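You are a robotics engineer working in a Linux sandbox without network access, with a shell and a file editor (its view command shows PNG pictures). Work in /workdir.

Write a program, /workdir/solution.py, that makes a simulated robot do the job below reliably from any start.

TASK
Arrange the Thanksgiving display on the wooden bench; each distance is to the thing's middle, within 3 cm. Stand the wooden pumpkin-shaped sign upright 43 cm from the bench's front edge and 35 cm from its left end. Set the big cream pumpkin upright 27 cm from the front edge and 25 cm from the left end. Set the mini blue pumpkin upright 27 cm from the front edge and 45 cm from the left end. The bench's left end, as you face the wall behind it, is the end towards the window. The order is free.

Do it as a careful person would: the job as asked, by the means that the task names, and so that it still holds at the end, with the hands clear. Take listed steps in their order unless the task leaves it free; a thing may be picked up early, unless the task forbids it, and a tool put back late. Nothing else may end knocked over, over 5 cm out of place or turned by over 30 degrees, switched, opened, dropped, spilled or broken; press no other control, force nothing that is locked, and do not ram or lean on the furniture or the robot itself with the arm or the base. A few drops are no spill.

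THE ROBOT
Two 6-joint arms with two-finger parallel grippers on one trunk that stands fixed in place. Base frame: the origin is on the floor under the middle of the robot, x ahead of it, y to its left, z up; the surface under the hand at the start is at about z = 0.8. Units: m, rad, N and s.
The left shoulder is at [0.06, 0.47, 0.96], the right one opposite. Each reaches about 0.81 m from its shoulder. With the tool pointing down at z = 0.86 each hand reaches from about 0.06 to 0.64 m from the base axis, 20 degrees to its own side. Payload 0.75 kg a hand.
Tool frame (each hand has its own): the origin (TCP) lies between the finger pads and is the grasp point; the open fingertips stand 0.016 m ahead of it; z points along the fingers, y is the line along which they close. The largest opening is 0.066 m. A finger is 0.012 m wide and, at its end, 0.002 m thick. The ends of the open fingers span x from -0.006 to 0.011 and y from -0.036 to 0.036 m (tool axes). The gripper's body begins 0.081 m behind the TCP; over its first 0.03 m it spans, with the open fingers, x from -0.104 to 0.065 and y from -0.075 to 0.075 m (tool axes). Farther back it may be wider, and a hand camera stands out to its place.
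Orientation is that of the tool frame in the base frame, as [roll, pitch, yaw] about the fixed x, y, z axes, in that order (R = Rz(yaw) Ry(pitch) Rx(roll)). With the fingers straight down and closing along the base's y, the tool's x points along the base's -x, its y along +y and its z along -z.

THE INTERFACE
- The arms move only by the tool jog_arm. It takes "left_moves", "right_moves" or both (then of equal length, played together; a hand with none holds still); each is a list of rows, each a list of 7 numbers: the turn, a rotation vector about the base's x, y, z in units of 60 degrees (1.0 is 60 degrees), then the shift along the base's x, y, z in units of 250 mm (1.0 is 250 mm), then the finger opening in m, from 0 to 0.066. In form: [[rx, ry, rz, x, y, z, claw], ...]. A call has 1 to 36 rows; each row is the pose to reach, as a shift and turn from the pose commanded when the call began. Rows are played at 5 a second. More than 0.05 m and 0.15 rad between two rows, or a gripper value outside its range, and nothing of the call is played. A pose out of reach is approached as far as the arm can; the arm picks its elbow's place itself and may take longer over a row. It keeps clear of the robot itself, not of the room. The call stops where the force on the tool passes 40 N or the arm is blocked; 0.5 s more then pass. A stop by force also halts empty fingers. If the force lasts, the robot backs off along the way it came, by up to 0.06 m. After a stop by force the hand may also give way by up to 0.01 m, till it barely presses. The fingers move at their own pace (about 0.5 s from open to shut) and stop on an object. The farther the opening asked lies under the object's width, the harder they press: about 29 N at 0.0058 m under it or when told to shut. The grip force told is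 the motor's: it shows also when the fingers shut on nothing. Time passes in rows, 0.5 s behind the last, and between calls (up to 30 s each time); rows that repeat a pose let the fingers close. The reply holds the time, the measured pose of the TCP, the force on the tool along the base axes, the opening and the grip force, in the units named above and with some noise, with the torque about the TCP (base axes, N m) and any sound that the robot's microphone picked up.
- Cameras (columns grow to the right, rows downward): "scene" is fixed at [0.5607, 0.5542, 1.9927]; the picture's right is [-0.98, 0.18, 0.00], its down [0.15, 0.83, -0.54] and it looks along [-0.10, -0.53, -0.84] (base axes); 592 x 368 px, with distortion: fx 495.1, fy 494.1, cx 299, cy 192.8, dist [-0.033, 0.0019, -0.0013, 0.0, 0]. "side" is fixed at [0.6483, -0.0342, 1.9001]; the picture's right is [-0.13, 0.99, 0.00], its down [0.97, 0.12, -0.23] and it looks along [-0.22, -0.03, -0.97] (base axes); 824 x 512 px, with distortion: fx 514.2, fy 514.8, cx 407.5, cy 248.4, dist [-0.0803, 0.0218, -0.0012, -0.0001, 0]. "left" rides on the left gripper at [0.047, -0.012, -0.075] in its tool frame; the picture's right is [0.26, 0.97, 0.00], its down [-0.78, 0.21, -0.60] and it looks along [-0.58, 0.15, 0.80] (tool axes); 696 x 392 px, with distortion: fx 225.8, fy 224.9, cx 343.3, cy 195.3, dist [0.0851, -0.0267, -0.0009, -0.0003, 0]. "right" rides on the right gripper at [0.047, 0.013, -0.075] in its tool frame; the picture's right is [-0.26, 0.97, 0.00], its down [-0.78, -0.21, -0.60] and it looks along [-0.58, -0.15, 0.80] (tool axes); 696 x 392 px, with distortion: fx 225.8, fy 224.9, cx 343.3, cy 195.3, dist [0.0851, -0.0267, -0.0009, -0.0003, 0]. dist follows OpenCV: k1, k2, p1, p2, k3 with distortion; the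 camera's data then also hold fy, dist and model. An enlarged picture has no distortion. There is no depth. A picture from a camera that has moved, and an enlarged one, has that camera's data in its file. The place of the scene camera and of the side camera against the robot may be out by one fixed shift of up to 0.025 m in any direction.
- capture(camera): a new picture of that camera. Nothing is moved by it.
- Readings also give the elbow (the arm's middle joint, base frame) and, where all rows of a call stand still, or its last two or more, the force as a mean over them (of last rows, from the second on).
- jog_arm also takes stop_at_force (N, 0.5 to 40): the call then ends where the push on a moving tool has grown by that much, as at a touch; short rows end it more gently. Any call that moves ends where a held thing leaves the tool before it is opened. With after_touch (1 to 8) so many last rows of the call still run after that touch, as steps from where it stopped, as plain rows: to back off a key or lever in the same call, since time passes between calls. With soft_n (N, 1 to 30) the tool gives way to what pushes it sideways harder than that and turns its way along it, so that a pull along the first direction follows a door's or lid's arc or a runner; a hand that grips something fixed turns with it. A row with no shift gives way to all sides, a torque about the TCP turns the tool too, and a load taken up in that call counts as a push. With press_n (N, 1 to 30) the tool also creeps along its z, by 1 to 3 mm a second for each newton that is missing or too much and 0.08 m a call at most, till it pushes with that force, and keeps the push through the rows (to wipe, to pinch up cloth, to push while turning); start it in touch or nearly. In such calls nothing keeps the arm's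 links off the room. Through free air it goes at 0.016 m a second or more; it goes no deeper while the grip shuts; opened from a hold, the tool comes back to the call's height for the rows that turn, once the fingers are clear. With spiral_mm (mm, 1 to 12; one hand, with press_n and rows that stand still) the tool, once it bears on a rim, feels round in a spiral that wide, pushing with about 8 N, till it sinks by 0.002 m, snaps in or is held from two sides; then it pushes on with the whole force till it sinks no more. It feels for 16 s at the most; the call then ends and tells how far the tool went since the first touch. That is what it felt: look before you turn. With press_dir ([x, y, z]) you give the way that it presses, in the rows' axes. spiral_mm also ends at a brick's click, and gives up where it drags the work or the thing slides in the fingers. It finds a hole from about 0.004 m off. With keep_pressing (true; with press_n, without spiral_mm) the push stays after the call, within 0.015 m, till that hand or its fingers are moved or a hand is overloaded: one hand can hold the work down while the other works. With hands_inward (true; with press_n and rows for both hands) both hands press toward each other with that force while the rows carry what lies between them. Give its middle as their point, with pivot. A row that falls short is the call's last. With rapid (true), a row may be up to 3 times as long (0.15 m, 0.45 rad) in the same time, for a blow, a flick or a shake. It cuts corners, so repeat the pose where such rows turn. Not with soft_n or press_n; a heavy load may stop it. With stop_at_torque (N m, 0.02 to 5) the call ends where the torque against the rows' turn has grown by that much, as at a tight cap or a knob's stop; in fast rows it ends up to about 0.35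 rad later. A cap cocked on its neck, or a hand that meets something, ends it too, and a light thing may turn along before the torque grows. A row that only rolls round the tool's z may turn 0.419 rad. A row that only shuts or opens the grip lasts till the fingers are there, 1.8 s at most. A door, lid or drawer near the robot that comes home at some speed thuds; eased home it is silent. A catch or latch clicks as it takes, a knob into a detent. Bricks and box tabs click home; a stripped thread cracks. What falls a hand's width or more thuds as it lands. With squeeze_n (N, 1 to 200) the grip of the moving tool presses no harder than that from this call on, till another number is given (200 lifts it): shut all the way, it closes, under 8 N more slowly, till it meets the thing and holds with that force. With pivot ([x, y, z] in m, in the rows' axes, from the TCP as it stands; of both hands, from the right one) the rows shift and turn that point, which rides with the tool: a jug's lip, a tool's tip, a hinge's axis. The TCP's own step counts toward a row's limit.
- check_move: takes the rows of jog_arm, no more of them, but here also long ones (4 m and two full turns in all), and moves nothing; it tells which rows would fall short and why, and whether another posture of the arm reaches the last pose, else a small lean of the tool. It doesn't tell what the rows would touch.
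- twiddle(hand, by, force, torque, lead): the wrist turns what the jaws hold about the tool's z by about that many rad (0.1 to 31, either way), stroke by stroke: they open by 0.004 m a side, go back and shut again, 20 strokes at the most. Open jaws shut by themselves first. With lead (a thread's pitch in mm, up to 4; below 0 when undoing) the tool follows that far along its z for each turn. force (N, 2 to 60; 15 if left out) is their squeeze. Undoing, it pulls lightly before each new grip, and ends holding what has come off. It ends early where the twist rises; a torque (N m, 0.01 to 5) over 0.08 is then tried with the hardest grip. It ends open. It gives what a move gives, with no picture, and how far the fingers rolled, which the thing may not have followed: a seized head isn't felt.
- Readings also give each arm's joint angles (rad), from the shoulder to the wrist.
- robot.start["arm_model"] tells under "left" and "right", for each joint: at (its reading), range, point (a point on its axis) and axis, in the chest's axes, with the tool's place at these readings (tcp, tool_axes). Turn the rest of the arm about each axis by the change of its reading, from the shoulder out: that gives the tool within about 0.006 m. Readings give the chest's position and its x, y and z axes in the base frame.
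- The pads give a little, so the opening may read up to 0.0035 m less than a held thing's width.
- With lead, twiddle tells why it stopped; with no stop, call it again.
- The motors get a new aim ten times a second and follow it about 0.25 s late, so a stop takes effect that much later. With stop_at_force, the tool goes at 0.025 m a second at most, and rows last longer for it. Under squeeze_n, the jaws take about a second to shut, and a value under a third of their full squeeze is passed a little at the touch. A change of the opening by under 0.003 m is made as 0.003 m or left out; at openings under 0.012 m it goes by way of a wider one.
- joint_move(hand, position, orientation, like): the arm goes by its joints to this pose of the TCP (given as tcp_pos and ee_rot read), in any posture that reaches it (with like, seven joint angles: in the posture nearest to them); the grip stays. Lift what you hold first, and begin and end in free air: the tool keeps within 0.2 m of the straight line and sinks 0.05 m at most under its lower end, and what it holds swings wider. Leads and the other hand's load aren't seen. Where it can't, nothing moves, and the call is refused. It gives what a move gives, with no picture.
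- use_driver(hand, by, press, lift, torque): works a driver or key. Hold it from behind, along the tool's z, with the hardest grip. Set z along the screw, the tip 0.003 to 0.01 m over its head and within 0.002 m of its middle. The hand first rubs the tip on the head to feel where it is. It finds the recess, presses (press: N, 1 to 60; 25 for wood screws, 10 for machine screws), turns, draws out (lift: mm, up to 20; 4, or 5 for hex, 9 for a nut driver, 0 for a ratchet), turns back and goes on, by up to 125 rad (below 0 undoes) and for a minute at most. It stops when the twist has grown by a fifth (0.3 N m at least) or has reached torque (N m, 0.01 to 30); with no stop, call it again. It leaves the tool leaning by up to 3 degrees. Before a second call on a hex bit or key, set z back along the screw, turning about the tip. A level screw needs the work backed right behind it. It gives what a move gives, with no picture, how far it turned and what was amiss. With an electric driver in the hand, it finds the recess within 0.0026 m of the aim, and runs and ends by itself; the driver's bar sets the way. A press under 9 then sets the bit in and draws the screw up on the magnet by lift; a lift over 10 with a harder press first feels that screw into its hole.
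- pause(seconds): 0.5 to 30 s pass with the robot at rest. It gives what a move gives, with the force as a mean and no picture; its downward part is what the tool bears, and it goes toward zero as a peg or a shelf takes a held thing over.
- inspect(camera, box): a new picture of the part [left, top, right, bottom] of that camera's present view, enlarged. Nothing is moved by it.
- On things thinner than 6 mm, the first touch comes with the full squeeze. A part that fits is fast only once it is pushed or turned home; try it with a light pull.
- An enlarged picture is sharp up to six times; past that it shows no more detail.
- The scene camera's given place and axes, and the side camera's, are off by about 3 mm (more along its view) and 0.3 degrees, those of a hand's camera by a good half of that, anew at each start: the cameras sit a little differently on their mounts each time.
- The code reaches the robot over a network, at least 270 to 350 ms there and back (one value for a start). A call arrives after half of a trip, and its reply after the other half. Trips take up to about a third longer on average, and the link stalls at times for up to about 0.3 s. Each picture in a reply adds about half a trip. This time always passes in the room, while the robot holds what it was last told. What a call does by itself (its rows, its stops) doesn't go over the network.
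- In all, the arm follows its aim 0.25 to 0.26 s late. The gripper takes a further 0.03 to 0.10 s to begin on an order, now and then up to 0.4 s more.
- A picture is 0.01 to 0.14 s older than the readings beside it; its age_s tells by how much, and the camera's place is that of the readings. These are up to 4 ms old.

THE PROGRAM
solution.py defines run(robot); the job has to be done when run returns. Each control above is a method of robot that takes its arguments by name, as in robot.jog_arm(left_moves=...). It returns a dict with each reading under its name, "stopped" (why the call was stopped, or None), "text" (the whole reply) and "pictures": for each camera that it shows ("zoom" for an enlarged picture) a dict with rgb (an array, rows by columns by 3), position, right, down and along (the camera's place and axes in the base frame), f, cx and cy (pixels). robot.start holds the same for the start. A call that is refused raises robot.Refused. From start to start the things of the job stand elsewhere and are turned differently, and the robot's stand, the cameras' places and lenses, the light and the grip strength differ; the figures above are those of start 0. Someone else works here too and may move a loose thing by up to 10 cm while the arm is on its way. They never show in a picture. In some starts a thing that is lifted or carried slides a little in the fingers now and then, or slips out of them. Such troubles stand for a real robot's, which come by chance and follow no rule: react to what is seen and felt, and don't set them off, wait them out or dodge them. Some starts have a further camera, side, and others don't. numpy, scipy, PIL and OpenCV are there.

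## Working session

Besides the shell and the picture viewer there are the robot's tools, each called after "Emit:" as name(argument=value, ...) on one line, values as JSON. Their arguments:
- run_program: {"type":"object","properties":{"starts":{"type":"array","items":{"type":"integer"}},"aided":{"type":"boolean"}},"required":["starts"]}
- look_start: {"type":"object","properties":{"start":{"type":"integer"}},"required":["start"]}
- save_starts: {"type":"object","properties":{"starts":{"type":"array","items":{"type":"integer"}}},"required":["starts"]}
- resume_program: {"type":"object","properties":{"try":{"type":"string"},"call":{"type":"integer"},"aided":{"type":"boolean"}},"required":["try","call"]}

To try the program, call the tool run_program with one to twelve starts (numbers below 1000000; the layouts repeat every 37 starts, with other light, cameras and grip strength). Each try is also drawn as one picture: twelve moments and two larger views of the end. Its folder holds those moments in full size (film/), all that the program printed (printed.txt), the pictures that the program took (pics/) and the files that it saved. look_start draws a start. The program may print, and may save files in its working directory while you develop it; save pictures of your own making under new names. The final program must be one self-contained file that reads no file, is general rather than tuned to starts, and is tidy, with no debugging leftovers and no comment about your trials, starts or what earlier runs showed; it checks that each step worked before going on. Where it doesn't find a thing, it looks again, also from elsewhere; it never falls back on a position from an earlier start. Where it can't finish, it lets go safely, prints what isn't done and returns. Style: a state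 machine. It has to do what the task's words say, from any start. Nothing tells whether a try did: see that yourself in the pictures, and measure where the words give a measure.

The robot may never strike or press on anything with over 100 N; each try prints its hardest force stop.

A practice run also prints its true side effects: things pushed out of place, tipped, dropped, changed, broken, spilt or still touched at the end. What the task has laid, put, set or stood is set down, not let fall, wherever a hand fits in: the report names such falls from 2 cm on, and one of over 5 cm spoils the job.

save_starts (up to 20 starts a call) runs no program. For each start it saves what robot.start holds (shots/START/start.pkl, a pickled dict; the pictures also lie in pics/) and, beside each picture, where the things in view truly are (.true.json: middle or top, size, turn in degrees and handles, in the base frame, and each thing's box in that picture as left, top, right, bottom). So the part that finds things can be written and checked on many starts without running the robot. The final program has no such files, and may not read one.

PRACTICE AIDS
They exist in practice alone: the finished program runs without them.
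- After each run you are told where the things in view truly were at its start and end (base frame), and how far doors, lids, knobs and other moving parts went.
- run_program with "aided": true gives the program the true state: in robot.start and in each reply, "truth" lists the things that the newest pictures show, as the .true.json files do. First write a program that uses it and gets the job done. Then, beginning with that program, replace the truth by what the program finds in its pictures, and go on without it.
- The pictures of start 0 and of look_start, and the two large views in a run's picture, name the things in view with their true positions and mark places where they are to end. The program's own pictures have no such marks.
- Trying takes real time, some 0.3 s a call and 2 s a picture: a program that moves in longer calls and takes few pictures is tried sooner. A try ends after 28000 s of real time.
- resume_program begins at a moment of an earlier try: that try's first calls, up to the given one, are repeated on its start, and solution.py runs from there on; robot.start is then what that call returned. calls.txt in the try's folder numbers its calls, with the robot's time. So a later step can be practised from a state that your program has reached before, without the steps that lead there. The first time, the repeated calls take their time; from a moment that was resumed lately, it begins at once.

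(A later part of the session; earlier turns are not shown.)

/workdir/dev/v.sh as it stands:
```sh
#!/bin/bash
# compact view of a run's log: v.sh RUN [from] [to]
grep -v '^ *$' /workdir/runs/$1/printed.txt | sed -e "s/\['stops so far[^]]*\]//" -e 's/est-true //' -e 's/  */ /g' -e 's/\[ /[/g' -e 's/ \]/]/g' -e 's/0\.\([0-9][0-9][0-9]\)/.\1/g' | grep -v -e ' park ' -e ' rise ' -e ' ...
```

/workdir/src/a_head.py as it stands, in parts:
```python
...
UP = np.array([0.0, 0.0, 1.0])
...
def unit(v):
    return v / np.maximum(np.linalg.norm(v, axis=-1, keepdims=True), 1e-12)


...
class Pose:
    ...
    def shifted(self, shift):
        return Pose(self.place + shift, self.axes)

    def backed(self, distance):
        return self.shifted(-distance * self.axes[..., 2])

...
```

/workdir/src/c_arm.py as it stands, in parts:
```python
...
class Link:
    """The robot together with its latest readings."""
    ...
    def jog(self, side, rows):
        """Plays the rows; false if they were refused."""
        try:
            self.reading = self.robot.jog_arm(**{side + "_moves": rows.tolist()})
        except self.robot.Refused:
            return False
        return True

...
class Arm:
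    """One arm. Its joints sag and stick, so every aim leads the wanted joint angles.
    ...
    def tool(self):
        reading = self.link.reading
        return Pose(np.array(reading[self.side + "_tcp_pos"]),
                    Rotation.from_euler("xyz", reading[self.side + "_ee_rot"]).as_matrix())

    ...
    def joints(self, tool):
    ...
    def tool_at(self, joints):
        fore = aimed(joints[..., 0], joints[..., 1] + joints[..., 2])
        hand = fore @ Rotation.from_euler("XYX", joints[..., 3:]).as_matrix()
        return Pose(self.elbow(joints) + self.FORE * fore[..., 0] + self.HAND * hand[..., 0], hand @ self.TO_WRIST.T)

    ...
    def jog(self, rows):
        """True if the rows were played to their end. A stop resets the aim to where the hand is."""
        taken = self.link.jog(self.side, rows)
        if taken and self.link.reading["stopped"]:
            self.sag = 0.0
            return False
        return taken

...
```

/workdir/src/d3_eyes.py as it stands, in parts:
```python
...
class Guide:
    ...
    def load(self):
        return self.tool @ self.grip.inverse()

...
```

```bash
cd /workdir; python3 dev/sum.py 017
```

```text
017_start0 ['END cream [-4  1] t0 wooden [ 0 -1] t1 mini [1 4] t0 tries [2, 3, 1]'] ['582s']
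    cream left fin 54 az -54>-59 rel -10 D 0.546 yaw -49  F19   ENDS@align MOVED AHEADFAIL
    cream left fin 63 az -46>-46 rel 0 D 0.521 yaw -46 w12 F13  z 14..16 dz -2..-1 tilt 1/1 sup 0.50 0.49 slid 4 n8 
    wooden right RELAY 44 az 24>24 rel 24 D 0.522 yaw 0 w22 F11  z 11..15 dz 0..2 tilt 1/1 sup 0.45 0.62 slid 2 n8 
    wooden left fin 26 az -43>-33 rel -42 D 0.554 yaw 9 w22 F26  z 1..20 dz -3..2 tilt 2/1 sup 0.34 0.58 slid 2 n17  FORCE
    wooden left fin 26 az -35>-30 rel -42 D 0.557 yaw 12 w22 F27  z 7..30 dz -3..-1 tilt 2/0 sup 0.39 0.52 slid 3 n7 
    mini right fin 63 az -10>0 rel -10 D 0.511 yaw 10 w56 F19  z 13..15 dz -1..0 tilt 1/0 sup 0.67 0.00 slid 1 n7 
017_start2 ['END cream [-3  4] t0 wooden [ 1 -7] t1 mini [-3 -1] t0 tries [1, 3, 1]'] ['573s']
    cream left fin 63 az -27>-32 rel 0 D 0.500 yaw -32 w12 F13  z 14..16 dz -3..0 tilt 1/0 sup 0.55 0.46 slid 3 n5 
    wooden right RELAY 38 az 21>46 rel 21 D 0.533 yaw 25 w22 F30  z 0..17 dz -3..151 tilt 2/1 sup 0.46 0.29 slid 66 n24  LEVEL FORCE INSECURE
    wooden left fin 20 az -23>-28 rel -40 D 0.543 yaw 12 w22 F37  z 0..14 dz -2..128 tilt 2/2 sup 0.24 0.14 slid 59 n24  LEVEL MOVED FORCE INSECURE
    wooden left fin 26 az -25>-30 rel -42 D 0.555 yaw 12 w22 F24  z 5..25 dz -4..-1 tilt 1/0 sup 0.35 0.43 slid 2 n11  FORCE
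    mini right fin 63 az -0>-0 rel 0 D 0.497 yaw -0 w56 F15  z 14..16 dz 0..1 tilt 1/1 sup 0.64 0.00 slid 0 n4 
017_start5 ['END cream [-14   4] t0 wooden [6 0] t1 mini [-2  1] t0 tries [1, 2, 2]'] ['467s']
    cream right fin 45 az -1>49 rel -180 D 0.538 yaw -131 w9 F15  z 5..17 dz -4..1 tilt 13/13 sup 0.35 0.47 slid 13 n10  INSECURE
    wooden right fin 26 az -42>18 rel -42 D 0.558 yaw 60 w21 F16  z 10..16 dz -2..0 tilt 5/3 sup 0.25 0.50 slid 3 n7  INSECURE
    wooden right fin 26 az -18>22 rel -42 D 0.555 yaw 64 w22 F20  z 13..17 dz -2..0 tilt 3/0 sup 0.31 0.43 slid 2 n9 
    mini right fin 72 az 50>55 rel 50 D 0.480 yaw 5  F12   ENDS@approach MOVED
    mini right fin 72 az 60>55 rel 60 D 0.480 yaw -5 w56 F12  z 11..16 dz 0..2 tilt 1/1 sup 0.56 0.48 slid 2 n8 
017_start7 ['END cream [-2  3] t0 wooden [ 3 -2] t1 mini [-7  2] t0 tries [4, 1, 1]'] ['478s']
    cream right RELAY 63 az -253>-253 rel -0 D 0.449 yaw 107 w0 F13  z 10..14 dz 1..2 tilt 0/0 sup 0.51 0.37 slid 1 n2  SLIP
    cream left fin 54 az -49>-54 rel -180 D 0.528 yaw 126 w0 F18  z 8..8 dz 1..1 tilt 1/1 sup 0.55 0.41 slid 2 n1  SLIP
    cream left fin 54 az -43>-38 rel -180 D 0.505 yaw 142  F20   ENDS@approach MOVED
    cream left fin 54 az -50>-55 rel 180 D 0.516 yaw 125 w12 F15  z 12..17 dz -1..0 tilt 1/0 sup 0.49 0.40 slid 2 n5 
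    wooden right fin 32 az -32>28 rel -33 D 0.558 yaw 60 w22 F26  z 9..13 dz -1..3 tilt 5/2 sup 0.36 0.55 slid 4 n11 
    mini right fin 72 az 60>55 rel 60 D 0.471 yaw -5 w56 F13  z 10..17 dz 0..1 tilt 2/2 sup 0.57 0.00 slid 2 n8 
017_start15 ['END cream [-2  1] t0 wooden [3 1] t1 mini [-6 -2] t0 tries [2, 1, 1]'] ['414s']
    cream right fin 45 az -257>58 rel 170 D 0.536 yaw -112 w4 F12  z 10..16 dz -17..1 tilt 19/19 sup 0.34 0.34 slid 20 n5  MOVED INSECURE
    cream left fin 54 az -94>-69 rel 0 D 0.529 yaw -69 w12 F16  z 14..17 dz -2..0 tilt 0/0 sup 0.51 0.52 slid 2 n6 
    wooden right fin 26 az -42>18 rel -42 D 0.558 yaw 60 w22 F18  z 11..19 dz -4..2 tilt 2/1 sup 0.46 0.54 slid 5 n10 
    mini right fin 72 az 60>60 rel 60 D 0.482 yaw 0 w57 F12  z 12..16 dz 0..1 tilt 1/1 sup 0.56 0.00 slid 2 n7 
017_start35 ['Not done: the wooden sign stands 7 cm from its place.', 'Not done: the mini pumpkin stands 13 cm from its place.', 'END cream [-2  2] t0 wooden [-26 -71] t1 mini [-133    0] t0 tries [2, 16, 16]'] ['2058s']
    cream left fin 63 az 18>3 rel 0 D 0.497 yaw 3 w0 F15  z 13..14 dz -1..-1 tilt 2/2 sup 0.55 0.45 slid 3 n2  SLIP
    cream left fin 63 az 9>-1 rel 0 D 0.494 yaw -1 w12 F13  z 14..15 dz -2..-1 tilt 2/0 sup 0.57 0.42 slid 2 n4 
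    wooden right RELAY 26 az 31>31 rel 31 D 0.563 yaw 0 w18 F34  z 1..16 dz -3..121 tilt 3/0 sup 0.38 0.24 slid 60 n23  LEVEL FORCE INSECURE
    wooden left fin 20 az -41>-26 rel -40 D 0.572 yaw 14  F17   ENDS@approach AHEADFAIL
    wooden left fin 20 az -41>-26 rel -40 D 0.572 yaw 14  F17   ENDS@approach AHEADFAIL
    wooden left fin 20 az -41>-26 rel -40 D 0.571 yaw 14  F18   ENDS@approach AHEADFAIL
    wooden left fin 20 az -41>-26 rel -40 D 0.572 yaw 14  F17   ENDS@approach AHEADFAIL
    wooden left fin 20 az -41>-26 rel -40 D 0.572 yaw 14  F16   ENDS@approach AHEADFAIL
    wooden left fin 20 az -41>-26 rel -40 D 0.571 yaw 14  F18   ENDS@approach AHEADFAIL
    wooden left fin 20 az -41>-26 rel -40 D 0.571 yaw 14  F17   ENDS@approach AHEADFAIL
    wooden left fin 20 az -41>-26 rel -40 D 0.571 yaw 14  F18   ENDS@approach AHEADFAIL
    wooden left fin 20 az -41>-26 rel -40 D 0.572 yaw 14  F17   ENDS@approach AHEADFAIL
    wooden left fin 20 az -41>-26 rel -40 D 0.572 yaw 14  F18   ENDS@approach AHEADFAIL
    wooden left fin 20 az -41>-26 rel -40 D 0.571 yaw 14  F17   ENDS@align AHEADFAIL
    wooden left fin 20 az -41>-26 rel -40 D 0.572 yaw 14  F17   ENDS@approach AHEADFAIL
    wooden left fin 20 az -41>-26 rel -40 D 0.572 yaw 14  F17   ENDS@approach AHEADFAIL
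    wooden left fin 20 az -41>-26 rel -40 D 0.571 yaw 14  F18   ENDS@approach AHEADFAIL
    wooden left fin 20 az -41>-26 rel -40 D 0.572 yaw 14  F17   ENDS@approach AHEADFAIL
    mini right RELAY 72 az 70>70 rel 70 D 0.449 yaw 0 w55 F10  z 15..16 dz -1..0 tilt 1/1 sup 0.62 0.47 slid 3 n4 
    mini right RELAY 72 az 50>50 rel 50 D 0.425 yaw 0 w57 F14  z 11..17 dz 0..0 tilt 1/1 sup 0.62 0.47 slid 3 n4 
    mini right RELAY 72 az 50>50 rel 50 D 0.426 yaw 0 w56 F11  z 14..15 dz -1..0 tilt 4/4 sup 0.61 0.49 slid 3 n4 
    mini right RELAY 72 az 51>51 rel 50 D 0.425 yaw 1 w55 F7  z 12..16 dz 0..1 tilt 1/0 sup 0.62 0.51 slid 3 n4 
    mini right RELAY 72 az 51>51 rel 50 D 0.425 yaw 1 w55 F14  z 13..16 dz -1..1 tilt 1/0 sup 0.61 0.46 slid 3 n4 
    mini right RELAY 72 az 51>51 rel 50 D 0.425 yaw 1 w56 F7  z 12..15 dz 0..1 tilt 1/1 sup 0.62 0.51 slid 3 n4 
    mini right RELAY 72 az 51>51 rel 50 D 0.424 yaw 1 w55 F9  z 14..15 dz -1..0 tilt 0/0 sup 0.60 0.49 slid 3 n4 
    mini right RELAY 72 az 51>51 rel 50 D 0.425 yaw 1 w55 F9  z 12..15 dz 0..1 tilt 1/0 sup 0.63 0.49 slid 3 n4 
    mini right RELAY 72 az 51>51 rel 50 D 0.424 yaw 1 w55 F9  z 13..14 dz 0..1 tilt 1/0 sup 0.60 0.49 slid 3 n4 
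    mini right RELAY 72 az 51>51 rel 50 D 0.425 yaw 1 w55 F9  z 12..15 dz 0..1 tilt 1/0 sup 0.62 0.51 slid 1 n4 
    mini right RELAY 72 az 51>51 rel 50 D 0.426 yaw 1 w55 F10  z 13..15 dz 0..1 tilt 0/0 sup 0.60 0.45 slid 3 n4 
    mini right RELAY 72 az 51>51 rel 50 D 0.425 yaw 1 w54 F10  z 12..16 dz 0..1 tilt 1/0 sup 0.61 0.49 slid 2 n4 
    mini right RELAY 72 az 51>51 rel 50 D 0.424 yaw 1 w54 F10  z 14..15 dz -1..1 tilt 1/0 sup 0.58 0.47 slid 1 n4 
    mini right RELAY 72 az 52>52 rel 50 D 0.425 yaw 2 w54 F11  z 11..16 dz 0..1 tilt 1/0 sup 0.61 0.49 slid 3 n4 
    mini right RELAY 72 az 52>52 rel 50 D 0.426 yaw 2 w53 F11  z 13..16 dz 0..1 tilt 1/0 sup 0.59 0.48 slid 3 n4 
    mini right RELAY 72 az 52>52 rel 50 D 0.425 yaw 2 w53 F9  z 12..16 dz 0..1 tilt 0/0 sup 0.60 0.49 slid 3 n4 
```

```bash
cd /workdir; dev/v.sh 017_start2 | awk '/PLAN wooden/,/PLAN mini/' | sed -n 8,66p | sed 's/stopped in row \([0-9]*\) ([a-z]* hand): the force on the tool passed its limit at 40 N (the reading.\?/STOP r\1/'; python3 - <<'E'
import pickle
st,J=pickle.load(open('/workdir/runs/017_start2/jogs.pkl','rb'))
s=[j for j in J if j['r']['stopped']]
print(s[0]['r']['text'][:900]); print(set(j['r']['stopped'][30:] for j in s))
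E
```

```text
73 131s align R [.615 -.175 1.035] w56.4 F2 Fz-1 
 ahead True 0.56 E [-8 5 2] [0.2 0.6 0.7] [-12 -3 0] yaw -0 z -0/0 tilt 0/1 off [-0.9 1.1 24.4]
75 134s align R [.632 -.167 1.02] w56.4 F6 Fz-3 
76 136s align R [.634 -0.17 1.021] w56.4 F2 Fz-2 
 ahead True 0.58 E [-8 6 0] [0.4 1.2 0.6] [-12 -3 0] yaw 0 z -0/0 tilt 0/1 off [-0.8 -1.1 -0.8]
78 139s take R [.634 -0.17 1.021] w22.2 F7 Fz0 
79 142s lift R [.633 -.171 1.028] w21.9 F20 Fz-1 [wooden [.646 -.178 .928] y-1 t0]
 load 0.50 0.68 E [-9 5 0] [0.2 -0.2 0.4] [-12 -3 0] yaw 1 z 5/5 tilt 1/0 grip [-9 1 223] slid 2 
83 145s carry R [.635 -.166 1.039] w21.9 F7 Fz-6 [wooden [.647 -.172 .939] y0 t1]
 load 0.53 0.68 E [-10 4 0] [-0.1 0.1 0.] [-13 -3 0] yaw 0 z 17/17 tilt 0/1 grip [-9 1 222] slid 1 
87 150s carry R [.616 -.125 1.036] w21.9 F18 Fz-1 [wooden [.629 -.131 .936] y3 t1]
 load 0.51 0.68 E [-10 4 -1] [0.2 -0.1 -0.1] [-13 -3 -1] yaw 0 z 13/14 tilt 0/1 grip [-9 1 222] slid 1 
91 155s carry R [.591 -.083 1.036] w21.9 F21 Fz0 [wooden [.604 -.089 .936] y7 t1]
 load 0.50 0.62 E [-11 4 -1] [0.3 0.3 -0.3] [-13 -3 -1] yaw -0 z 12/13 tilt 0/1 grip [-9 1 222] slid 1 
95 160s carry R [.563 -.046 1.035] w21.9 F10 Fz-10 [wooden [.577 -.051 .934] y12 t1]
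 load 0.52 0.65 E [-12 4 -2] [-0.2 0.8 -0.3] [-15 -3 -1] yaw 1 z 11/12 tilt 1/1 grip [-9 1 222] slid 1 
99 164s carry R [.541 -.026 1.025] w21.9 F11 Fz-7 STOP r7[wooden [.555 -0.03 .924] y16
 load 0.56 0.57 E [-11 5 -2] [-0.3 0.9 0.2] [-14 -3 -2] yaw 1 z 0/2 tilt 2/1 grip [-9 2 222] slid 1 
103 167s carry R [.542 -.025 1.03] w21.9 F19 Fz-8 [wooden [.557 -.029 0.93] y15 t1]
 load 0.57 0.59 E [-10 5 -2] [-0.3 1.2 0.4] [-14 -4 -2] yaw 1 z 7/9 tilt 2/1 grip [-10 1 222] slid 1 
107 170s carry R [.538 -.025 1.025] w21.9 F30 Fz-12 STOP r4[wooden [.552 -0.03 .924] y
 load 0.54 0.57 E [-10 5 -2] [-0.5 1. 0.5] [-14 -4 -2] yaw 1 z 1/3 tilt 2/2 grip [-8 1 222] slid 2 
111 174s carry R [0.54 -.024 1.027] w21.9 F14 Fz-6 STOP r7[wooden [.555 -.028 .927] y1
 load 0.57 0.57 E [-10 4 -2] [-0.7 1.3 0.5] [-14 -5 -1] yaw 1 z 3/4 tilt 2/1 grip [-9 1 222] slid 1 
115 178s carry R [.538 -.023 1.023] w21.9 F14 Fz-4 STOP r5[wooden [.553 -.027 .923] y1
 load 0.57 0.59 E [-10 5 -2] [-0.6 1.3 0.7] [-14 -4 -2] yaw 2 z -2/0 tilt 2/0 grip [-9 1 222] slid 1 
119 181s carry R [.539 -.024 1.023] w21.9 F14 Fz-5 STOP r5
 load 0.49 0.59 E [-9 4 -2] [-0.8 1.3 0.5] [-14 -5 -2] yaw 1 z -2/0 tilt 1/0 grip [-9 0 222] slid 1 
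123 185s carry R [.538 -.024 1.023] w21.9 F17 Fz-16 
 load 0.49 0.58 E [-9 5 -1] [-0.4 1.1 0.8] [-14 -4 -2] yaw 1 z -1/2 tilt 2/0 grip [-9 1 222] slid 1 
127 188s carry R [.534 -.023 1.023] w21.9 F20 Fz-7 STOP r3[wooden [0.55 -.026 .922] y1
 load 0.50 0.58 E [-9 5 -1] [-0.4 1.2 0.6] [-14 -4 -1] yaw 1 z -1/0 tilt 2/0 grip [-9 1 222] slid 1 
131 192s carry R [.537 -.025 1.025] w21.9 F30 Fz-9 [wooden [.554 -.028 .924] y15 t1]
 load 0.51 0.59 E [-9 6 -1] [-0.5 1.2 0.9] [-14 -5 -2] yaw 1 z 1/3 tilt 1/1 grip [-9 1 222] slid 1 
135 194s carry R [.535 -.025 1.023] w21.9 F21 Fz-8 STOP r3[wooden [0.55 -.028 .922] y1
 load 0.55 0.57 E [-9 5 -1] [-0.5 1.1 0.8] [-14 -5 -1] yaw 1 z -1/0 tilt 2/0 grip [-9 1 223] slid 2 
139 198s carry R [.535 -.024 1.023] w21.9 F13 Fz-5 STOP r5
 load 0.49 0.59 E [-9 5 -2] [-0.7 1.2 0.9] [-14 -4 -1] yaw 1 z -1/0 tilt 2/0 grip [-9 1 222] slid 1 
143 202s carry R [.534 -.022 1.024] w21.9 F18 Fz-13 [wooden [.549 -.025 .923] y16 t0]
 load 0.55 0.58 E [-9 5 -1] [-0.9 1.1 0.7] [-15 -5 -1] yaw 1 z 1/2 tilt 3/0 grip [-9 1 222] slid 1 
147 205s carry R [0.53 -.021 1.023] w21.9 F12 Fz-5 STOP r3[wooden [.545 -.024 .923] y1
 load 0.55 0.60 E [-9 5 -2] [-0.9 1.2 0.6] [-13 -4 -1] yaw 1 z 1/1 tilt 7/0 grip [-9 1 222] slid 1 
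151 208s carry R [.533 -.022 1.023] w21.9 F16 Fz-7 STOP r6[wooden [.549 -.025 .922] y1
 load 0.55 0.58 E [-7 6 -4] [-0.8 0.7 1.] [-12 -4 2] yaw 1 z 5/0 tilt 14/0 grip [-9 2 220] slid 1 
155 211s carry R [.531 -.022 1.023] w21.9 F8 Fz-3 STOP r5[wooden [.546 -.025 .922] y16
 load 0.55 0.49 E [-3 7 -7] [-1.6 -0.8 1.4] [-6 -1 17] yaw 2 z 34/0 tilt 31/0 grip [-9 1 212] slid 9 
159 215s carry R [.526 -.024 1.023] w21.9 F7 Fz-3 STOP r5[wooden [.541 -.026 .922] y16
 load 0.56 0.29 E [-3 7 -7] [-1.6 -0.9 1.4] [-9 1 55] yaw 2 z 89/0 tilt 44/1 grip [-9 0 177] slid 44 INSECURE
163 219s level R [.526 -.028 1.022] w21.9 F24 Fz4 
 load 0.56 0.36 E [-3 7 -7] [-1.6 -0.9 1.3] [-17 -4 100] yaw 2 z 151/0 tilt 55/2 grip [5 1 112] slid 66 INSECURE
167 223s set_down R [.525 -.027 1.022] w21.9 F8 Fz3 [wooden [.539 -.026 .922] y16 t1]
 load 0.46 0.38 E [-3 7 -7] [-1.6 -1. 1.3] [-17 -3 100] yaw 4 z 151/0 tilt 55/1 grip [4 1 112] slid 66 INSECURE
171 226s set_down R [.525 -.027 1.022] w21.9 F17 Fz8 
 load 0.50 0.38 E [-3 7 -7] [-1.6 -0.9 1.3] [-17 -3 100] yaw 3 z 151/0 tilt 55/1 grip [5 1 112] slid 66 INSECURE
175 230s set_down R [.525 -.027 1.022] w21.9 F22 Fz10 
176 232s set_down R [.525 -.029 1.022] w21.9 F3 Fz2 [wooden [.539 -.028 .922] y16 t2]
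177 236s release R [.526 -0.03 1.022] w55.8 F1 Fz-0 [wooden [.539 -.026 .922] y16 t1]
178 240s withdraw R [.462 -.069 1.065] w55.8 F7 Fz0 
 study wooden sign 0.33 [-14 -3 0] yaw 0 z -0/0 tilt 0/1
time_s: 163.6
left_tcp_pos: [0.3013, 0.5585, 1.102]
left_ee_rot: [3.141, 0.01, 3.138]
left_wrist_force: [0.5, -0.7, -0.5]
left_ft_torque: [-0.01, -0.05, -0.02]
left_grip_width: 0.0438
left_finger_force: 0.1
left_joint angles: [-0.354, -0.335, 0.0, 1.775, 0.003, 1.693, -0.358]
left_elbow: [0.0198, 0.4549, 1.263]
right_tcp_pos: [0.5408, -0.0257, 1.0246]
right_ee_rot: [-2.936, 0.862, -2.339]
right_wrist_force: [-5.8, -6.5, -7.2]
right_ft_torque: [0.34, -0.1, 0.14]
right_grip_width: 0.0219
right_finger_force: 32.7
right_joint angles: [0.81, 0.548, 0.0, 1.131, -0.361, 0.634, 0.3]
right_elbow: [0.2029, -0.3199, 1.185]
right joints allow a turn about the tool's z of: [2.618, -3.316]
chest position: [0.0001, 0.0, 0.9602]
chest axes: [[1.0, 0.0, -0.0001], [0.0, 1.0, 0.0], [0.0001, 0.0, 1.0]]
stops so far: 1, the hardest at 40 N
stopped in row 7 (right hand): the force on the tool passed its limit
{' the force on the tool passed its limit at 40 N (the readings are from after the stop); the commanded pose is now the measured one', 'the force on the tool passed its limit at 40 N (the readings are from after the stop); the commanded pose is now the measured one'}
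```

```bash
cd /workdir; cat > dev/probe.py <<'E'

np.set_printoptions(precision=1,suppress=True,linewidth=200)
def run(robot):
    link=Link(robot); arm=Arm(link,'right')
    def step(name,dq=None,shift=None,n=6):
        t=arm.tool; q=arm.joints(t); t=t.shifted(.035*UP); qq=arm.joints(t); k=np.linspace(0,1,n+1)[1:]
        if dq is not None:
            P=arm.tool_at(qq+k[:,None]*np.r_[dq,0,0,0]); sh=(P.backed(.2).place-t.backed(.2).place)
        else: sh=k[:,None]*shift
        rows=np.c_[np.zeros((n,3)),sh/.25,np.zeros(n)]
        z=arm.tool.place[2]; link.jog('right',rows); r=link.reading; F=np.array(r['right_wrist_force']); u=unit((arm.tool.place-arm.shoulder)*[1,1,0])
        print(name,'dq',np.round((arm.joints(arm.tool)-q)[[0,1,2,4]]*1e3),'z',round(arm.tool.place[2]*1e3),'Fr,Ft,Fz',np.array([F@u,F@np.cross(UP,u),F[2]]),'|F|',round(np.linalg.norm(F)),(r['stopped'] or '')[:20],r['text'][-75:].split('\n')[-1][:18] if r['stopped'] else '')
        if r['stopped']: link.jog('right',np.array([[0,0,0,0,0,k*.05/.25,0] for k in(.3,.6,1)]))
    step('up',shift=.03*UP)
    for s in(-1,1,1,-1): step(f'sh{s}',dq=[0,s*.05,0])
    for s in(-1,1,1,-1): step(f'el{s}',dq=[0,0,s*.05])
    for s in(-1,1): step(f'az{s}',dq=[s*.05,0,0])
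    u=unit((arm.tool.place-arm.shoulder)*[1,1,0])
    for n in(24,8,3):
        for s in(-1,1,1,-1): step(f'rad{s} n{n}',shift=s*.02*u,n=n)
E
cp solution.py /tmp/sol_trace.py; cat src/a_head.py src/b_shapes.py src/c_arm.py dev/probe.py > solution.py
```

```text
(no output)
```

Emit:
resume_program(try="017_start2", call=95, aided=true)

```text
start 2: the program ran to its end; ended at 211 s after 29 calls; force stops 6, the hardest at 40 N; side effects: thankful sign is still touched; picture: runs/018_start2/film.png
truly, at the start (base frame, m): wooden pumpkin sign middle [0.647, -0.174, 0.922], turned 0.0 degrees; decorating bench middle [0.666, -0.64, 0.4], turned 0.0 degrees; cream pumpkin middle [0.392, 0.014, 0.856], turned -117.0 degrees; mini pumpkin middle [0.412, -0.137, 0.83], turned -171.0 degrees
truly, at the end (base frame, m): wooden pumpkin sign middle [0.553, -0.069, 0.928], turned 14.0 degrees; decorating bench middle [0.666, -0.64, 0.4], turned 0.0 degrees; cream pumpkin middle [0.467, 0.124, 0.856], turned -122.0 degrees; mini pumpkin middle [0.412, -0.137, 0.83], turned -171.0 degrees; short battery candle middle [0.91, -0.22, 0.849], turned 0.0 degrees
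up dq [ -1.  -2. -97.  96.] z 1065 Fr,Ft,Fz [-16.1  -1.8 -15.7] |F| 23  
sh-1 dq [ -1.  -1. -14.  49.] z 1064 Fr,Ft,Fz [28.   1.8 -9.3] |F| 30  
sh1 dq [  1.  -1.  10. -43.] z 1067 Fr,Ft,Fz [22.2  1.3  2.1] |F| 22  
sh1 dq [  0.  22.   1. -46.] z 1059 Fr,Ft,Fz [-4.7 -1.  -2.4] |F| 5  
sh-1 dq [-1. -1.  6. 28.] z 1052 Fr,Ft,Fz [32.4  2.5 -3.6] |F| 33  
el-1 dq [ -0.  -1. -38.  56.] z 1061 Fr,Ft,Fz [ -0.1  -1.2 -17.4] |F| 17  
el1 dq [  1.  -1.  29. -39.] z 1055 Fr,Ft,Fz [30.7  2.3  1. ] |F| 31  
el1 dq [ -1.  -1.  45. -43.] z 1042 Fr,Ft,Fz [30.3  2.  -0.8] |F| 30  
el-1 dq [ -0.  -2. -29.  34.] z 1051 Fr,Ft,Fz [ -4.4  -0.4 -16.7] |F| 17  
az-1 dq [-49.  -0.  -2. -12.] z 1052 Fr,Ft,Fz [18.   2.5 -4.6] |F| 19  
az1 dq [49. -2.  1.  9.] z 1054 Fr,Ft,Fz [11.7 -0.4 -8.5] |F| 14  
rad-1 n24 dq [ 0. -1. 24. -2.] z 1044 Fr,Ft,Fz [-1.4 -0.1 -2.3] |F| 3 stopped in row 8 (ri adings are from af
rad1 n24 dq [ -0.  51. -73.  36.] z 1082 Fr,Ft,Fz [12.   0.6  3.7] |F| 13 stopped in row 12 (r adings are from af
rad1 n24 dq [ -1.   3. -17.   4.] z 1132 Fr,Ft,Fz [-11.1  -0.9  -7.9] |F| 14  
rad-1 n24 dq [  0.  24. 105. -43.] z 1079 Fr,Ft,Fz [-29.2  -2.2 -16. ] |F| 33 stopped in row 6 (ri adings are from af
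rad-1 n8 dq [  2.  18. 118. -47.] z 1037 Fr,Ft,Fz [-34.8  -1.5 -16.2] |F| 38 stopped in row 4 (ri adings are from af
rad1 n8 dq [ -1.  15. -32.  13.] z 1047 Fr,Ft,Fz [-8.  -0.5 -5.1] |F| 9  
rad1 n8 dq [ 0.  2. -4.  2.] z 1047 Fr,Ft,Fz [-1.8  0.2 -1.6] |F| 2  
rad-1 n8 dq [   3. -188.  406. -187.] z 1030 Fr,Ft,Fz [9.2 2.  5.2] |F| 11 stopped in row 8 (ri adings are from af
rad-1 n3 dq [  3.   4.  91. -33.] z 1028 Fr,Ft,Fz [-32.5  -1.5 -11.5] |F| 35 stopped in row 3 (ri adings are from af
rad1 n3 dq [  0. -11.  28. -15.] z 1032 Fr,Ft,Fz [ 1.9  0.3 -2.9] |F| 3  
rad1 n3 dq [  0.  11. -21.  11.] z 1032 Fr,Ft,Fz [ 1.7 -0.8 -3.1] |F| 4  
rad-1 n3 dq [   5. -196.  398. -189.] z 1024 Fr,Ft,Fz [37.3  2.6  9.5] |F| 39
```

```bash
cd /workdir && ls && wc -l src/*.py dev/*.py && cat dev/build.sh && cat src/a_head.py src/b_shapes.py
```

```text
__pycache__
dev
mont.py
pics
runs
shots
solution.py
src
start0
tab.py
   133 src/a_head.py
   163 src/b_shapes.py
   189 src/c_arm.py
   233 src/d1_view.py
   106 src/d2_sight.py
   204 src/d3_eyes.py
   130 src/e_plan.py
   217 src/f_job.py
    15 dev/camerr.py
    29 dev/col.py
    14 dev/col2.py
     4 dev/dist.py
    12 dev/e1.py
    40 dev/e2.py
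    20 dev/e3.py
    21 dev/e4.py
    38 dev/exp_grip.py
    14 dev/fing.py
    44 dev/fitshape.py
    33 dev/fitstem.py
    29 dev/geo.py
    20 dev/kin.py
    16 dev/lagfit.py
    40 dev/lib.py
    50 dev/mot.py
    24 dev/oracle.py
    27 dev/plantest.py
    20 dev/probe.py
    21 dev/rect.py
    28 dev/replay.py
    20 dev/sag.py
    30 dev/sag2.py
     4 dev/sag3.py
    10 dev/sheet.py
    19 dev/sum.py
    21 dev/sysid.py
    16 dev/t1.py
    24 dev/t10.py
    18 dev/t2.py
    20 dev/t3.py
     9 dev/t4.py
    20 dev/t5.py
    16 dev/t6.py
    16 dev/t7.py
    14 dev/t8.py
    33 dev/t9.py
    80 dev/trace.py
  2304 total
#!/bin/bash
# usage: build.sh oracle|trace|final
cd /workdir
case $1 in
 oracle) cat src/a_head.py src/b_shapes.py src/c_arm.py dev/oracle.py src/e_plan.py src/f_job.py dev/trace.py > solution.py;;
 trace) cat src/[a-f]*.py dev/trace.py > solution.py;;
 final) cat src/[a-f]*.py > solution.py;;
esac
python3 -m py_compile solution.py && wc -l solution.py
"""Arranges the Thanksgiving display: a wooden sign and two pumpkins on the bench.

The bench's edges and the three things are found by fitting their outlines in the
pictures. Each thing is then picked up under the hand camera's guidance, carried low
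over the bench, set down by feel and measured again. A thing that one arm cannot bring
all the way is set down in between for the other arm. `Job` is the state machine.
"""
from dataclasses import dataclass, replace
from itertools import islice

import cv2
import numpy as np
from scipy.spatial.transform import Rotation, Slerp

# Where each thing's middle belongs: metres from the bench's front edge and its left end.
PLACES = {
    "cream pumpkin": (0.27, 0.25),
    "wooden sign": (0.43, 0.35),
    "mini pumpkin": (0.27, 0.45),
}
TOLERANCE = 0.03
TOP = 0.8  # height of the bench top
CLEAR_HEIGHT = 1.1  # a hand this high passes over everything in the working area
OPEN = 0.066  # largest opening of the fingers
UP = np.array([0.0, 0.0, 1.0])


# ---------------------------------------------------------------------------- geometry

def unit(v):
    return v / np.maximum(np.linalg.norm(v, axis=-1, keepdims=True), 1e-12)


def wrap(angle):
    return (angle + np.pi) % (2 * np.pi) - np.pi


def ramp(value, low, high):
    return np.clip((value - low) / (high - low), 0, 1)


def turned(vector):
    return Rotation.from_rotvec(vector).as_matrix()


def aimed(azimuth, dip):
    """Axes whose x points to the azimuth and dips below level, and whose y stays level."""
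    a, d = np.broadcast_arrays(azimuth, dip)
    x = np.stack([np.cos(a) * np.cos(d), np.sin(a) * np.cos(d), -np.sin(d)], -1)
    y = np.stack([-np.sin(a), np.cos(a), 0 * a], -1)
    return np.stack([x, y, np.cross(x, y)], -1)


def grid(*axes):
    return np.stack(np.meshgrid(*axes, indexing="ij"), -1).reshape(-1, len(axes))


@dataclass
class Pose:
    """A place and its axes (as columns); both may carry leading batch dimensions."""
    place: np.ndarray
    axes: np.ndarray

    @staticmethod
    def standing(x, y, yaw):
        x, y, yaw = np.broadcast_arrays(x, y, yaw)
        return Pose(np.stack([x, y, np.full(x.shape, TOP)], -1), aimed(yaw, 0.0))

    @staticmethod
    def pointing(place, azimuth, pitch):
        """A tool pose with the fingers pitched down from level and closing level."""
        axes = aimed(np.radians(azimuth), np.radians(pitch + 90))
        return Pose(place + 0 * axes[..., 0], axes)

    def __getitem__(self, index):
        return Pose(self.place[index], self.axes[index])

    def __matmul__(self, other):
        return Pose(self.place + (self.axes @ other.place[..., None])[..., 0], self.axes @ other.axes)

    def inverse(self):
        axes = np.swapaxes(self.axes, -1, -2)
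        return Pose(-(axes @ self.place[..., None])[..., 0], axes)

    def outer(self, points):
        return self.place[..., None, :] + points @ np.swapaxes(self.axes, -1, -2)

    def inner(self, points):
        return (points - self.place) @ self.axes

    def shifted(self, shift):
        return Pose(self.place + shift, self.axes)

    def backed(self, distance):
        return self.shifted(-distance * self.axes[..., 2])

    def upright(self):
        """Standing on the bench, at the same spot and with the same heading."""
        return Pose.standing(self.place[0], self.place[1], self.yaw)

    def towards(self, other, count):
        """Evenly spaced poses from this one to the other."""
        t = np.linspace(0, 1, count)
        ends = Rotation.from_matrix(np.array([self.axes, other.axes]))
        return Pose(self.place + t[:, None] * (other.place - self.place), Slerp([0, 1], ends)(t).as_matrix())

    @property
    def yaw(self):
        return np.arctan2(self.axes[..., 1, 0], self.axes[..., 0, 0])

    @property
    def tilt(self):
        return np.arccos(np.clip(self.axes[..., 2, 2], -1, 1))


def tube(nodes):
    """Points on circles around a chain of (x, y, z, radius) nodes."""
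    nodes = np.array(nodes)
    along = unit(np.gradient(nodes[:, :3], axis=0))
    first = unit(np.cross(along, [0.1, 1.0, 0.0]))
    second = np.cross(along, first)
    angle = np.linspace(0, 2 * np.pi, 24, endpoint=False)[:, None, None]
    return (nodes[:, :3] + nodes[:, 3:] * (np.cos(angle) * first + np.sin(angle) * second)).reshape(-1, 3)


def distance_to_balls(points, balls):
    return (np.linalg.norm(points[..., None, :] - balls[:, :3], axis=-1) - balls[:, 3]).min(-1)


def rounded_box(a, b, radius):
    """Signed distance to a rounded rectangle, given the excess over its core on both axes."""
    return np.hypot(np.maximum(a, 0), np.maximum(b, 0)) + np.minimum(np.maximum(a, b), 0) - radius


# ------------------------------------------------------------------------------ shapes
# Each shape has its origin under its middle. Its contours name the picture channel that
# is higher inside of them than outside.

@dataclass
class Grips:
    """The ways to take a thing, in its own axes, and how the fingers work on it."""
    tools: Pose
    costs: np.ndarray
    wide: float  # opening on the way in
    tight: float  # opening asked for when holding
    held: tuple  # range of openings that show it is between the fingers


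class Pumpkin:
    """A ring of lobes with a stem that leans or curls towards x."""
    convincing = 0.35  # share of the outline that must lie on edges
    shows_heading = False

    def __init__(self, ring, lobe, half, stem, colour, mass):
        self.ring, self.lobe, self.half, self.colour, self.mass = ring, lobe, half, colour, mass
        self.stem = np.array(stem)
        self.middle = np.array([0.0, 0.0, half])
        self.mark, self.mark_radius = self.middle, (ring + lobe + half) / 2
        up, around = grid(np.radians(np.arange(-90, 91, 10)), np.radians(np.arange(0, 360, 8))).T
        radius = ring + lobe * np.cos(up)
        body = np.c_[radius * np.cos(around), radius * np.sin(around), half * (1 + np.sin(up))]
        self.skin = body[::11]
        self.body, self.extent = body, 1.5 * (ring + lobe)
        self.by_stem = 2 * (ring + lobe) > OPEN
        self.heading_doubt = 2 * self.by_stem
        self.grips = self.stem_grips() if self.by_stem else self.body_grips()

    def body_grips(self):
        azimuth, pitch = grid(np.arange(0, 360, 10), np.arange(45, 91, 9)).T
        tools = Pose.pointing(self.middle + 0.004 * UP, azimuth, pitch)
        return Grips(tools, ((pitch - 72) / 25) ** 2, OPEN, 0.04, (0.046, 0.063))

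    def stem_grips(self):
        """The fingers close across the stem's curl, above its tapered foot."""
        side, skew, pitch = grid([0, 180], np.arange(-30, 31, 10), np.arange(45, 91, 9)).T
        tools = Pose.pointing(np.array([0.0075, 0.0, 0.099]), side + skew, pitch).backed(0.006)
        costs = ((pitch - 66) / 25) ** 2 + (skew / 22) ** 2 + 0.4 * (side == 0)
        return Grips(tools, costs, 0.044, 0.0, (0.004, 0.024))

    def body_distance(self, points):
        core = self.ring + self.lobe - self.half
        return rounded_box(np.hypot(points[..., 0], points[..., 1]) - core,
                           np.abs(points[..., 2] - self.half), self.half)

    def distance(self, points):
        return np.minimum(self.body_distance(points), distance_to_balls(points, self.stem))

    def guesses(self, views, mark, last, blockers):
        """Poses worth fitting, given the place of the mark and the last known pose, if any."""
        return [marked_at(self, mark, last.yaw if last else 0.0)]

    def ornament(self, view, pose):
        return 0.0

    def contours(self, view, pose, reach):
        """The outlines to look for, as (points, outward picture directions, channel)."""
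        found = [(*contour(view, pose, self.body, 60), self.colour + " edge")]
        if self.by_stem and view.scale(pose.place) > 1000 and reach < 0.005:
            points, outward = flanks(view, pose, self.stem, 16)
            front = unhidden(view, pose.outer(points), [(self.body_distance, pose)], 0)
            found.append((points[front], outward[front], "dark edge"))
        return found


class Sign:
    """A pumpkin-shaped slab along x, with a twine stem and a spray of leaves on its -y face."""
    colour, convincing, by_stem, shows_heading = "twine", 0.3, True, True
    extent, heading_doubt, mass = 0.17, 1, 0.55
    half_thickness = 0.019
    rim = np.array([(0.05, 0.2), (0.07, 0.198), (0.09, 0.192), (0.11, 0.18), (0.127, 0.16), (0.137, 0.135),
                    (0.14, 0.1), (0.139, 0.07), (0.134, 0.045), (0.123, 0.025), (0.11, 0.012), (0.095, 0.003),
                    (0.08, 0.0)])
    stem = np.array([(0.0, 0.0, 0.198, 0.0122), (-0.016, 0.0, 0.239, 0.0122)])
    spray = np.array([(0.03, -0.033, 0.185, 0.018), (0.06, -0.022, 0.2, 0.014), (0.085, -0.022, 0.2, 0.014)])
    middle = np.array([0.0, -0.009, 0.12])
    mark, mark_radius = stem[:, :3].mean(0), 0.016

    def __init__(self):
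        rim = np.vstack([self.rim, self.rim * [-1, 1]])
        faces = [np.insert(rim, 1, side * self.half_thickness, axis=1) for side in (-1, 1)]
        self.skin = np.vstack(faces + [face * [0.5, 1, 1] for face in faces] + [self.spray[:, :3] - [0, 0.012, 0]])
        self.faces, self.twine = faces, tube(self.stem)
        self.grips = self.stem_grips()

    def stem_grips(self):
        """The fingers close square to the leaning stem, so that they do not tip the sign."""
        side, skew, pitch = grid([0, 180], np.arange(-65, 66, 10), np.arange(20, 81, 6)).T
        foot, tip = self.stem[:, :3]
        level = Pose.pointing(foot + 0.6 * (tip - foot), side + skew, pitch)
        z = level.axes[..., 2]
        y = unit(np.cross(tip - foot, z))
        roll = np.arccos(np.clip((y * level.axes[..., 1]).sum(-1), -1, 1))
        tools = Pose(level.place, np.stack([np.cross(y, z), y, z], -1))
        costs = ((pitch - 40) / 25) ** 2 + (roll / 0.4) ** 4
        return Grips(tools[roll < 0.5], costs[roll < 0.5], 0.056, 0.0, (0.014, 0.032))

    def body_distance(self, points):
        profile = rounded_box(np.abs(points[..., 0]) - 0.075, np.abs(points[..., 2] - 0.1) - 0.035, 0.065)
        return rounded_box(profile, np.abs(points[..., 1]) - self.half_thickness, 0)

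    def distance(self, points):
        return np.minimum(self.body_distance(points), distance_to_balls(points, np.vstack([self.stem, self.spray])))

    def guesses(self, views, mark, last, blockers):
        """Poses worth fitting. Front and back look alike, so a known sign is not taken to be reversed."""
        if last:
            return [best_heading(views, self, mark, last.yaw + np.radians(np.arange(-85, 90, 5)), blockers)]
        pose = best_heading(views, self, mark, np.radians(np.arange(0, 360, 5)), blockers)
        return [pose, marked_at(self, mark, pose.yaw + np.pi)]

    def ornament(self, view, pose):
        """How well the blue leaf shows where it belongs, which tells front from back."""
        return view.blob_scores("blue", pose.outer(self.spray[1:, :3]), 0.012).max()

    def contours(self, view, pose, reach):
        """The outlines to look for, as (points, outward picture directions, channel)."""
        facing = unit(pose.inner(view.camera.place - 0.1 * UP))[1]
        found = [(*contour(view, pose, self.twine, 40), "twine edge")]
        slab = [(*contour(view, pose, np.vstack(self.faces), 90), "any edge")]
        if abs(facing) > 0.4:
            slab.append((*contour(view, pose, self.faces[int(facing > 0)], 70), "dark edge"))
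        for points, outward, channel in slab:
            bare = distance_to_balls(points, np.vstack([self.stem, self.spray])) > 0.012
            if abs(facing) < 0.4:  # seen this flat, lettering and shadow run into the face's edges
                bare &= np.sign(facing) * points[:, 1] < 0.9 * self.half_thickness
            found.append((points[bare], outward[bare], channel))
        return found


SHAPES = {
    "cream pumpkin": Pumpkin(0.025, 0.0365, 0.043, colour="cream", mass=0.28, stem=[
        (0.0, 0.0, 0.079, 0.0095), (0.005, 0.0, 0.096, 0.006), (0.014, -0.001, 0.104, 0.0043),
        (0.025, -0.001, 0.107, 0.0035), (0.033, 0.001, 0.102, 0.0027)]),
    "wooden sign": Sign(),
    "mini pumpkin": Pumpkin(0.011, 0.0175, 0.0235, colour="blue", mass=0.05, stem=[
        (0.0, 0.0, 0.043, 0.005), (0.004, 0.0, 0.057, 0.0035)]),
}


@dataclass
class Thing:
    name: str
    shape: object
    pose: Pose = None  # where it was last seen standing
    seen: bool = False
    goal: np.ndarray = None
    tries: int = 0

    @property
    def miss(self):
        """How far its middle is from where it belongs."""
        return np.linalg.norm(self.pose.outer(self.shape.middle[None])[0, :2] - self.goal[:2])

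    def at_goal(self, yaw):
        centred = Pose.standing(self.goal[0], self.goal[1], yaw)
        return centred.shifted(-centred.axes @ (self.shape.middle * [1, 1, 0]))
```

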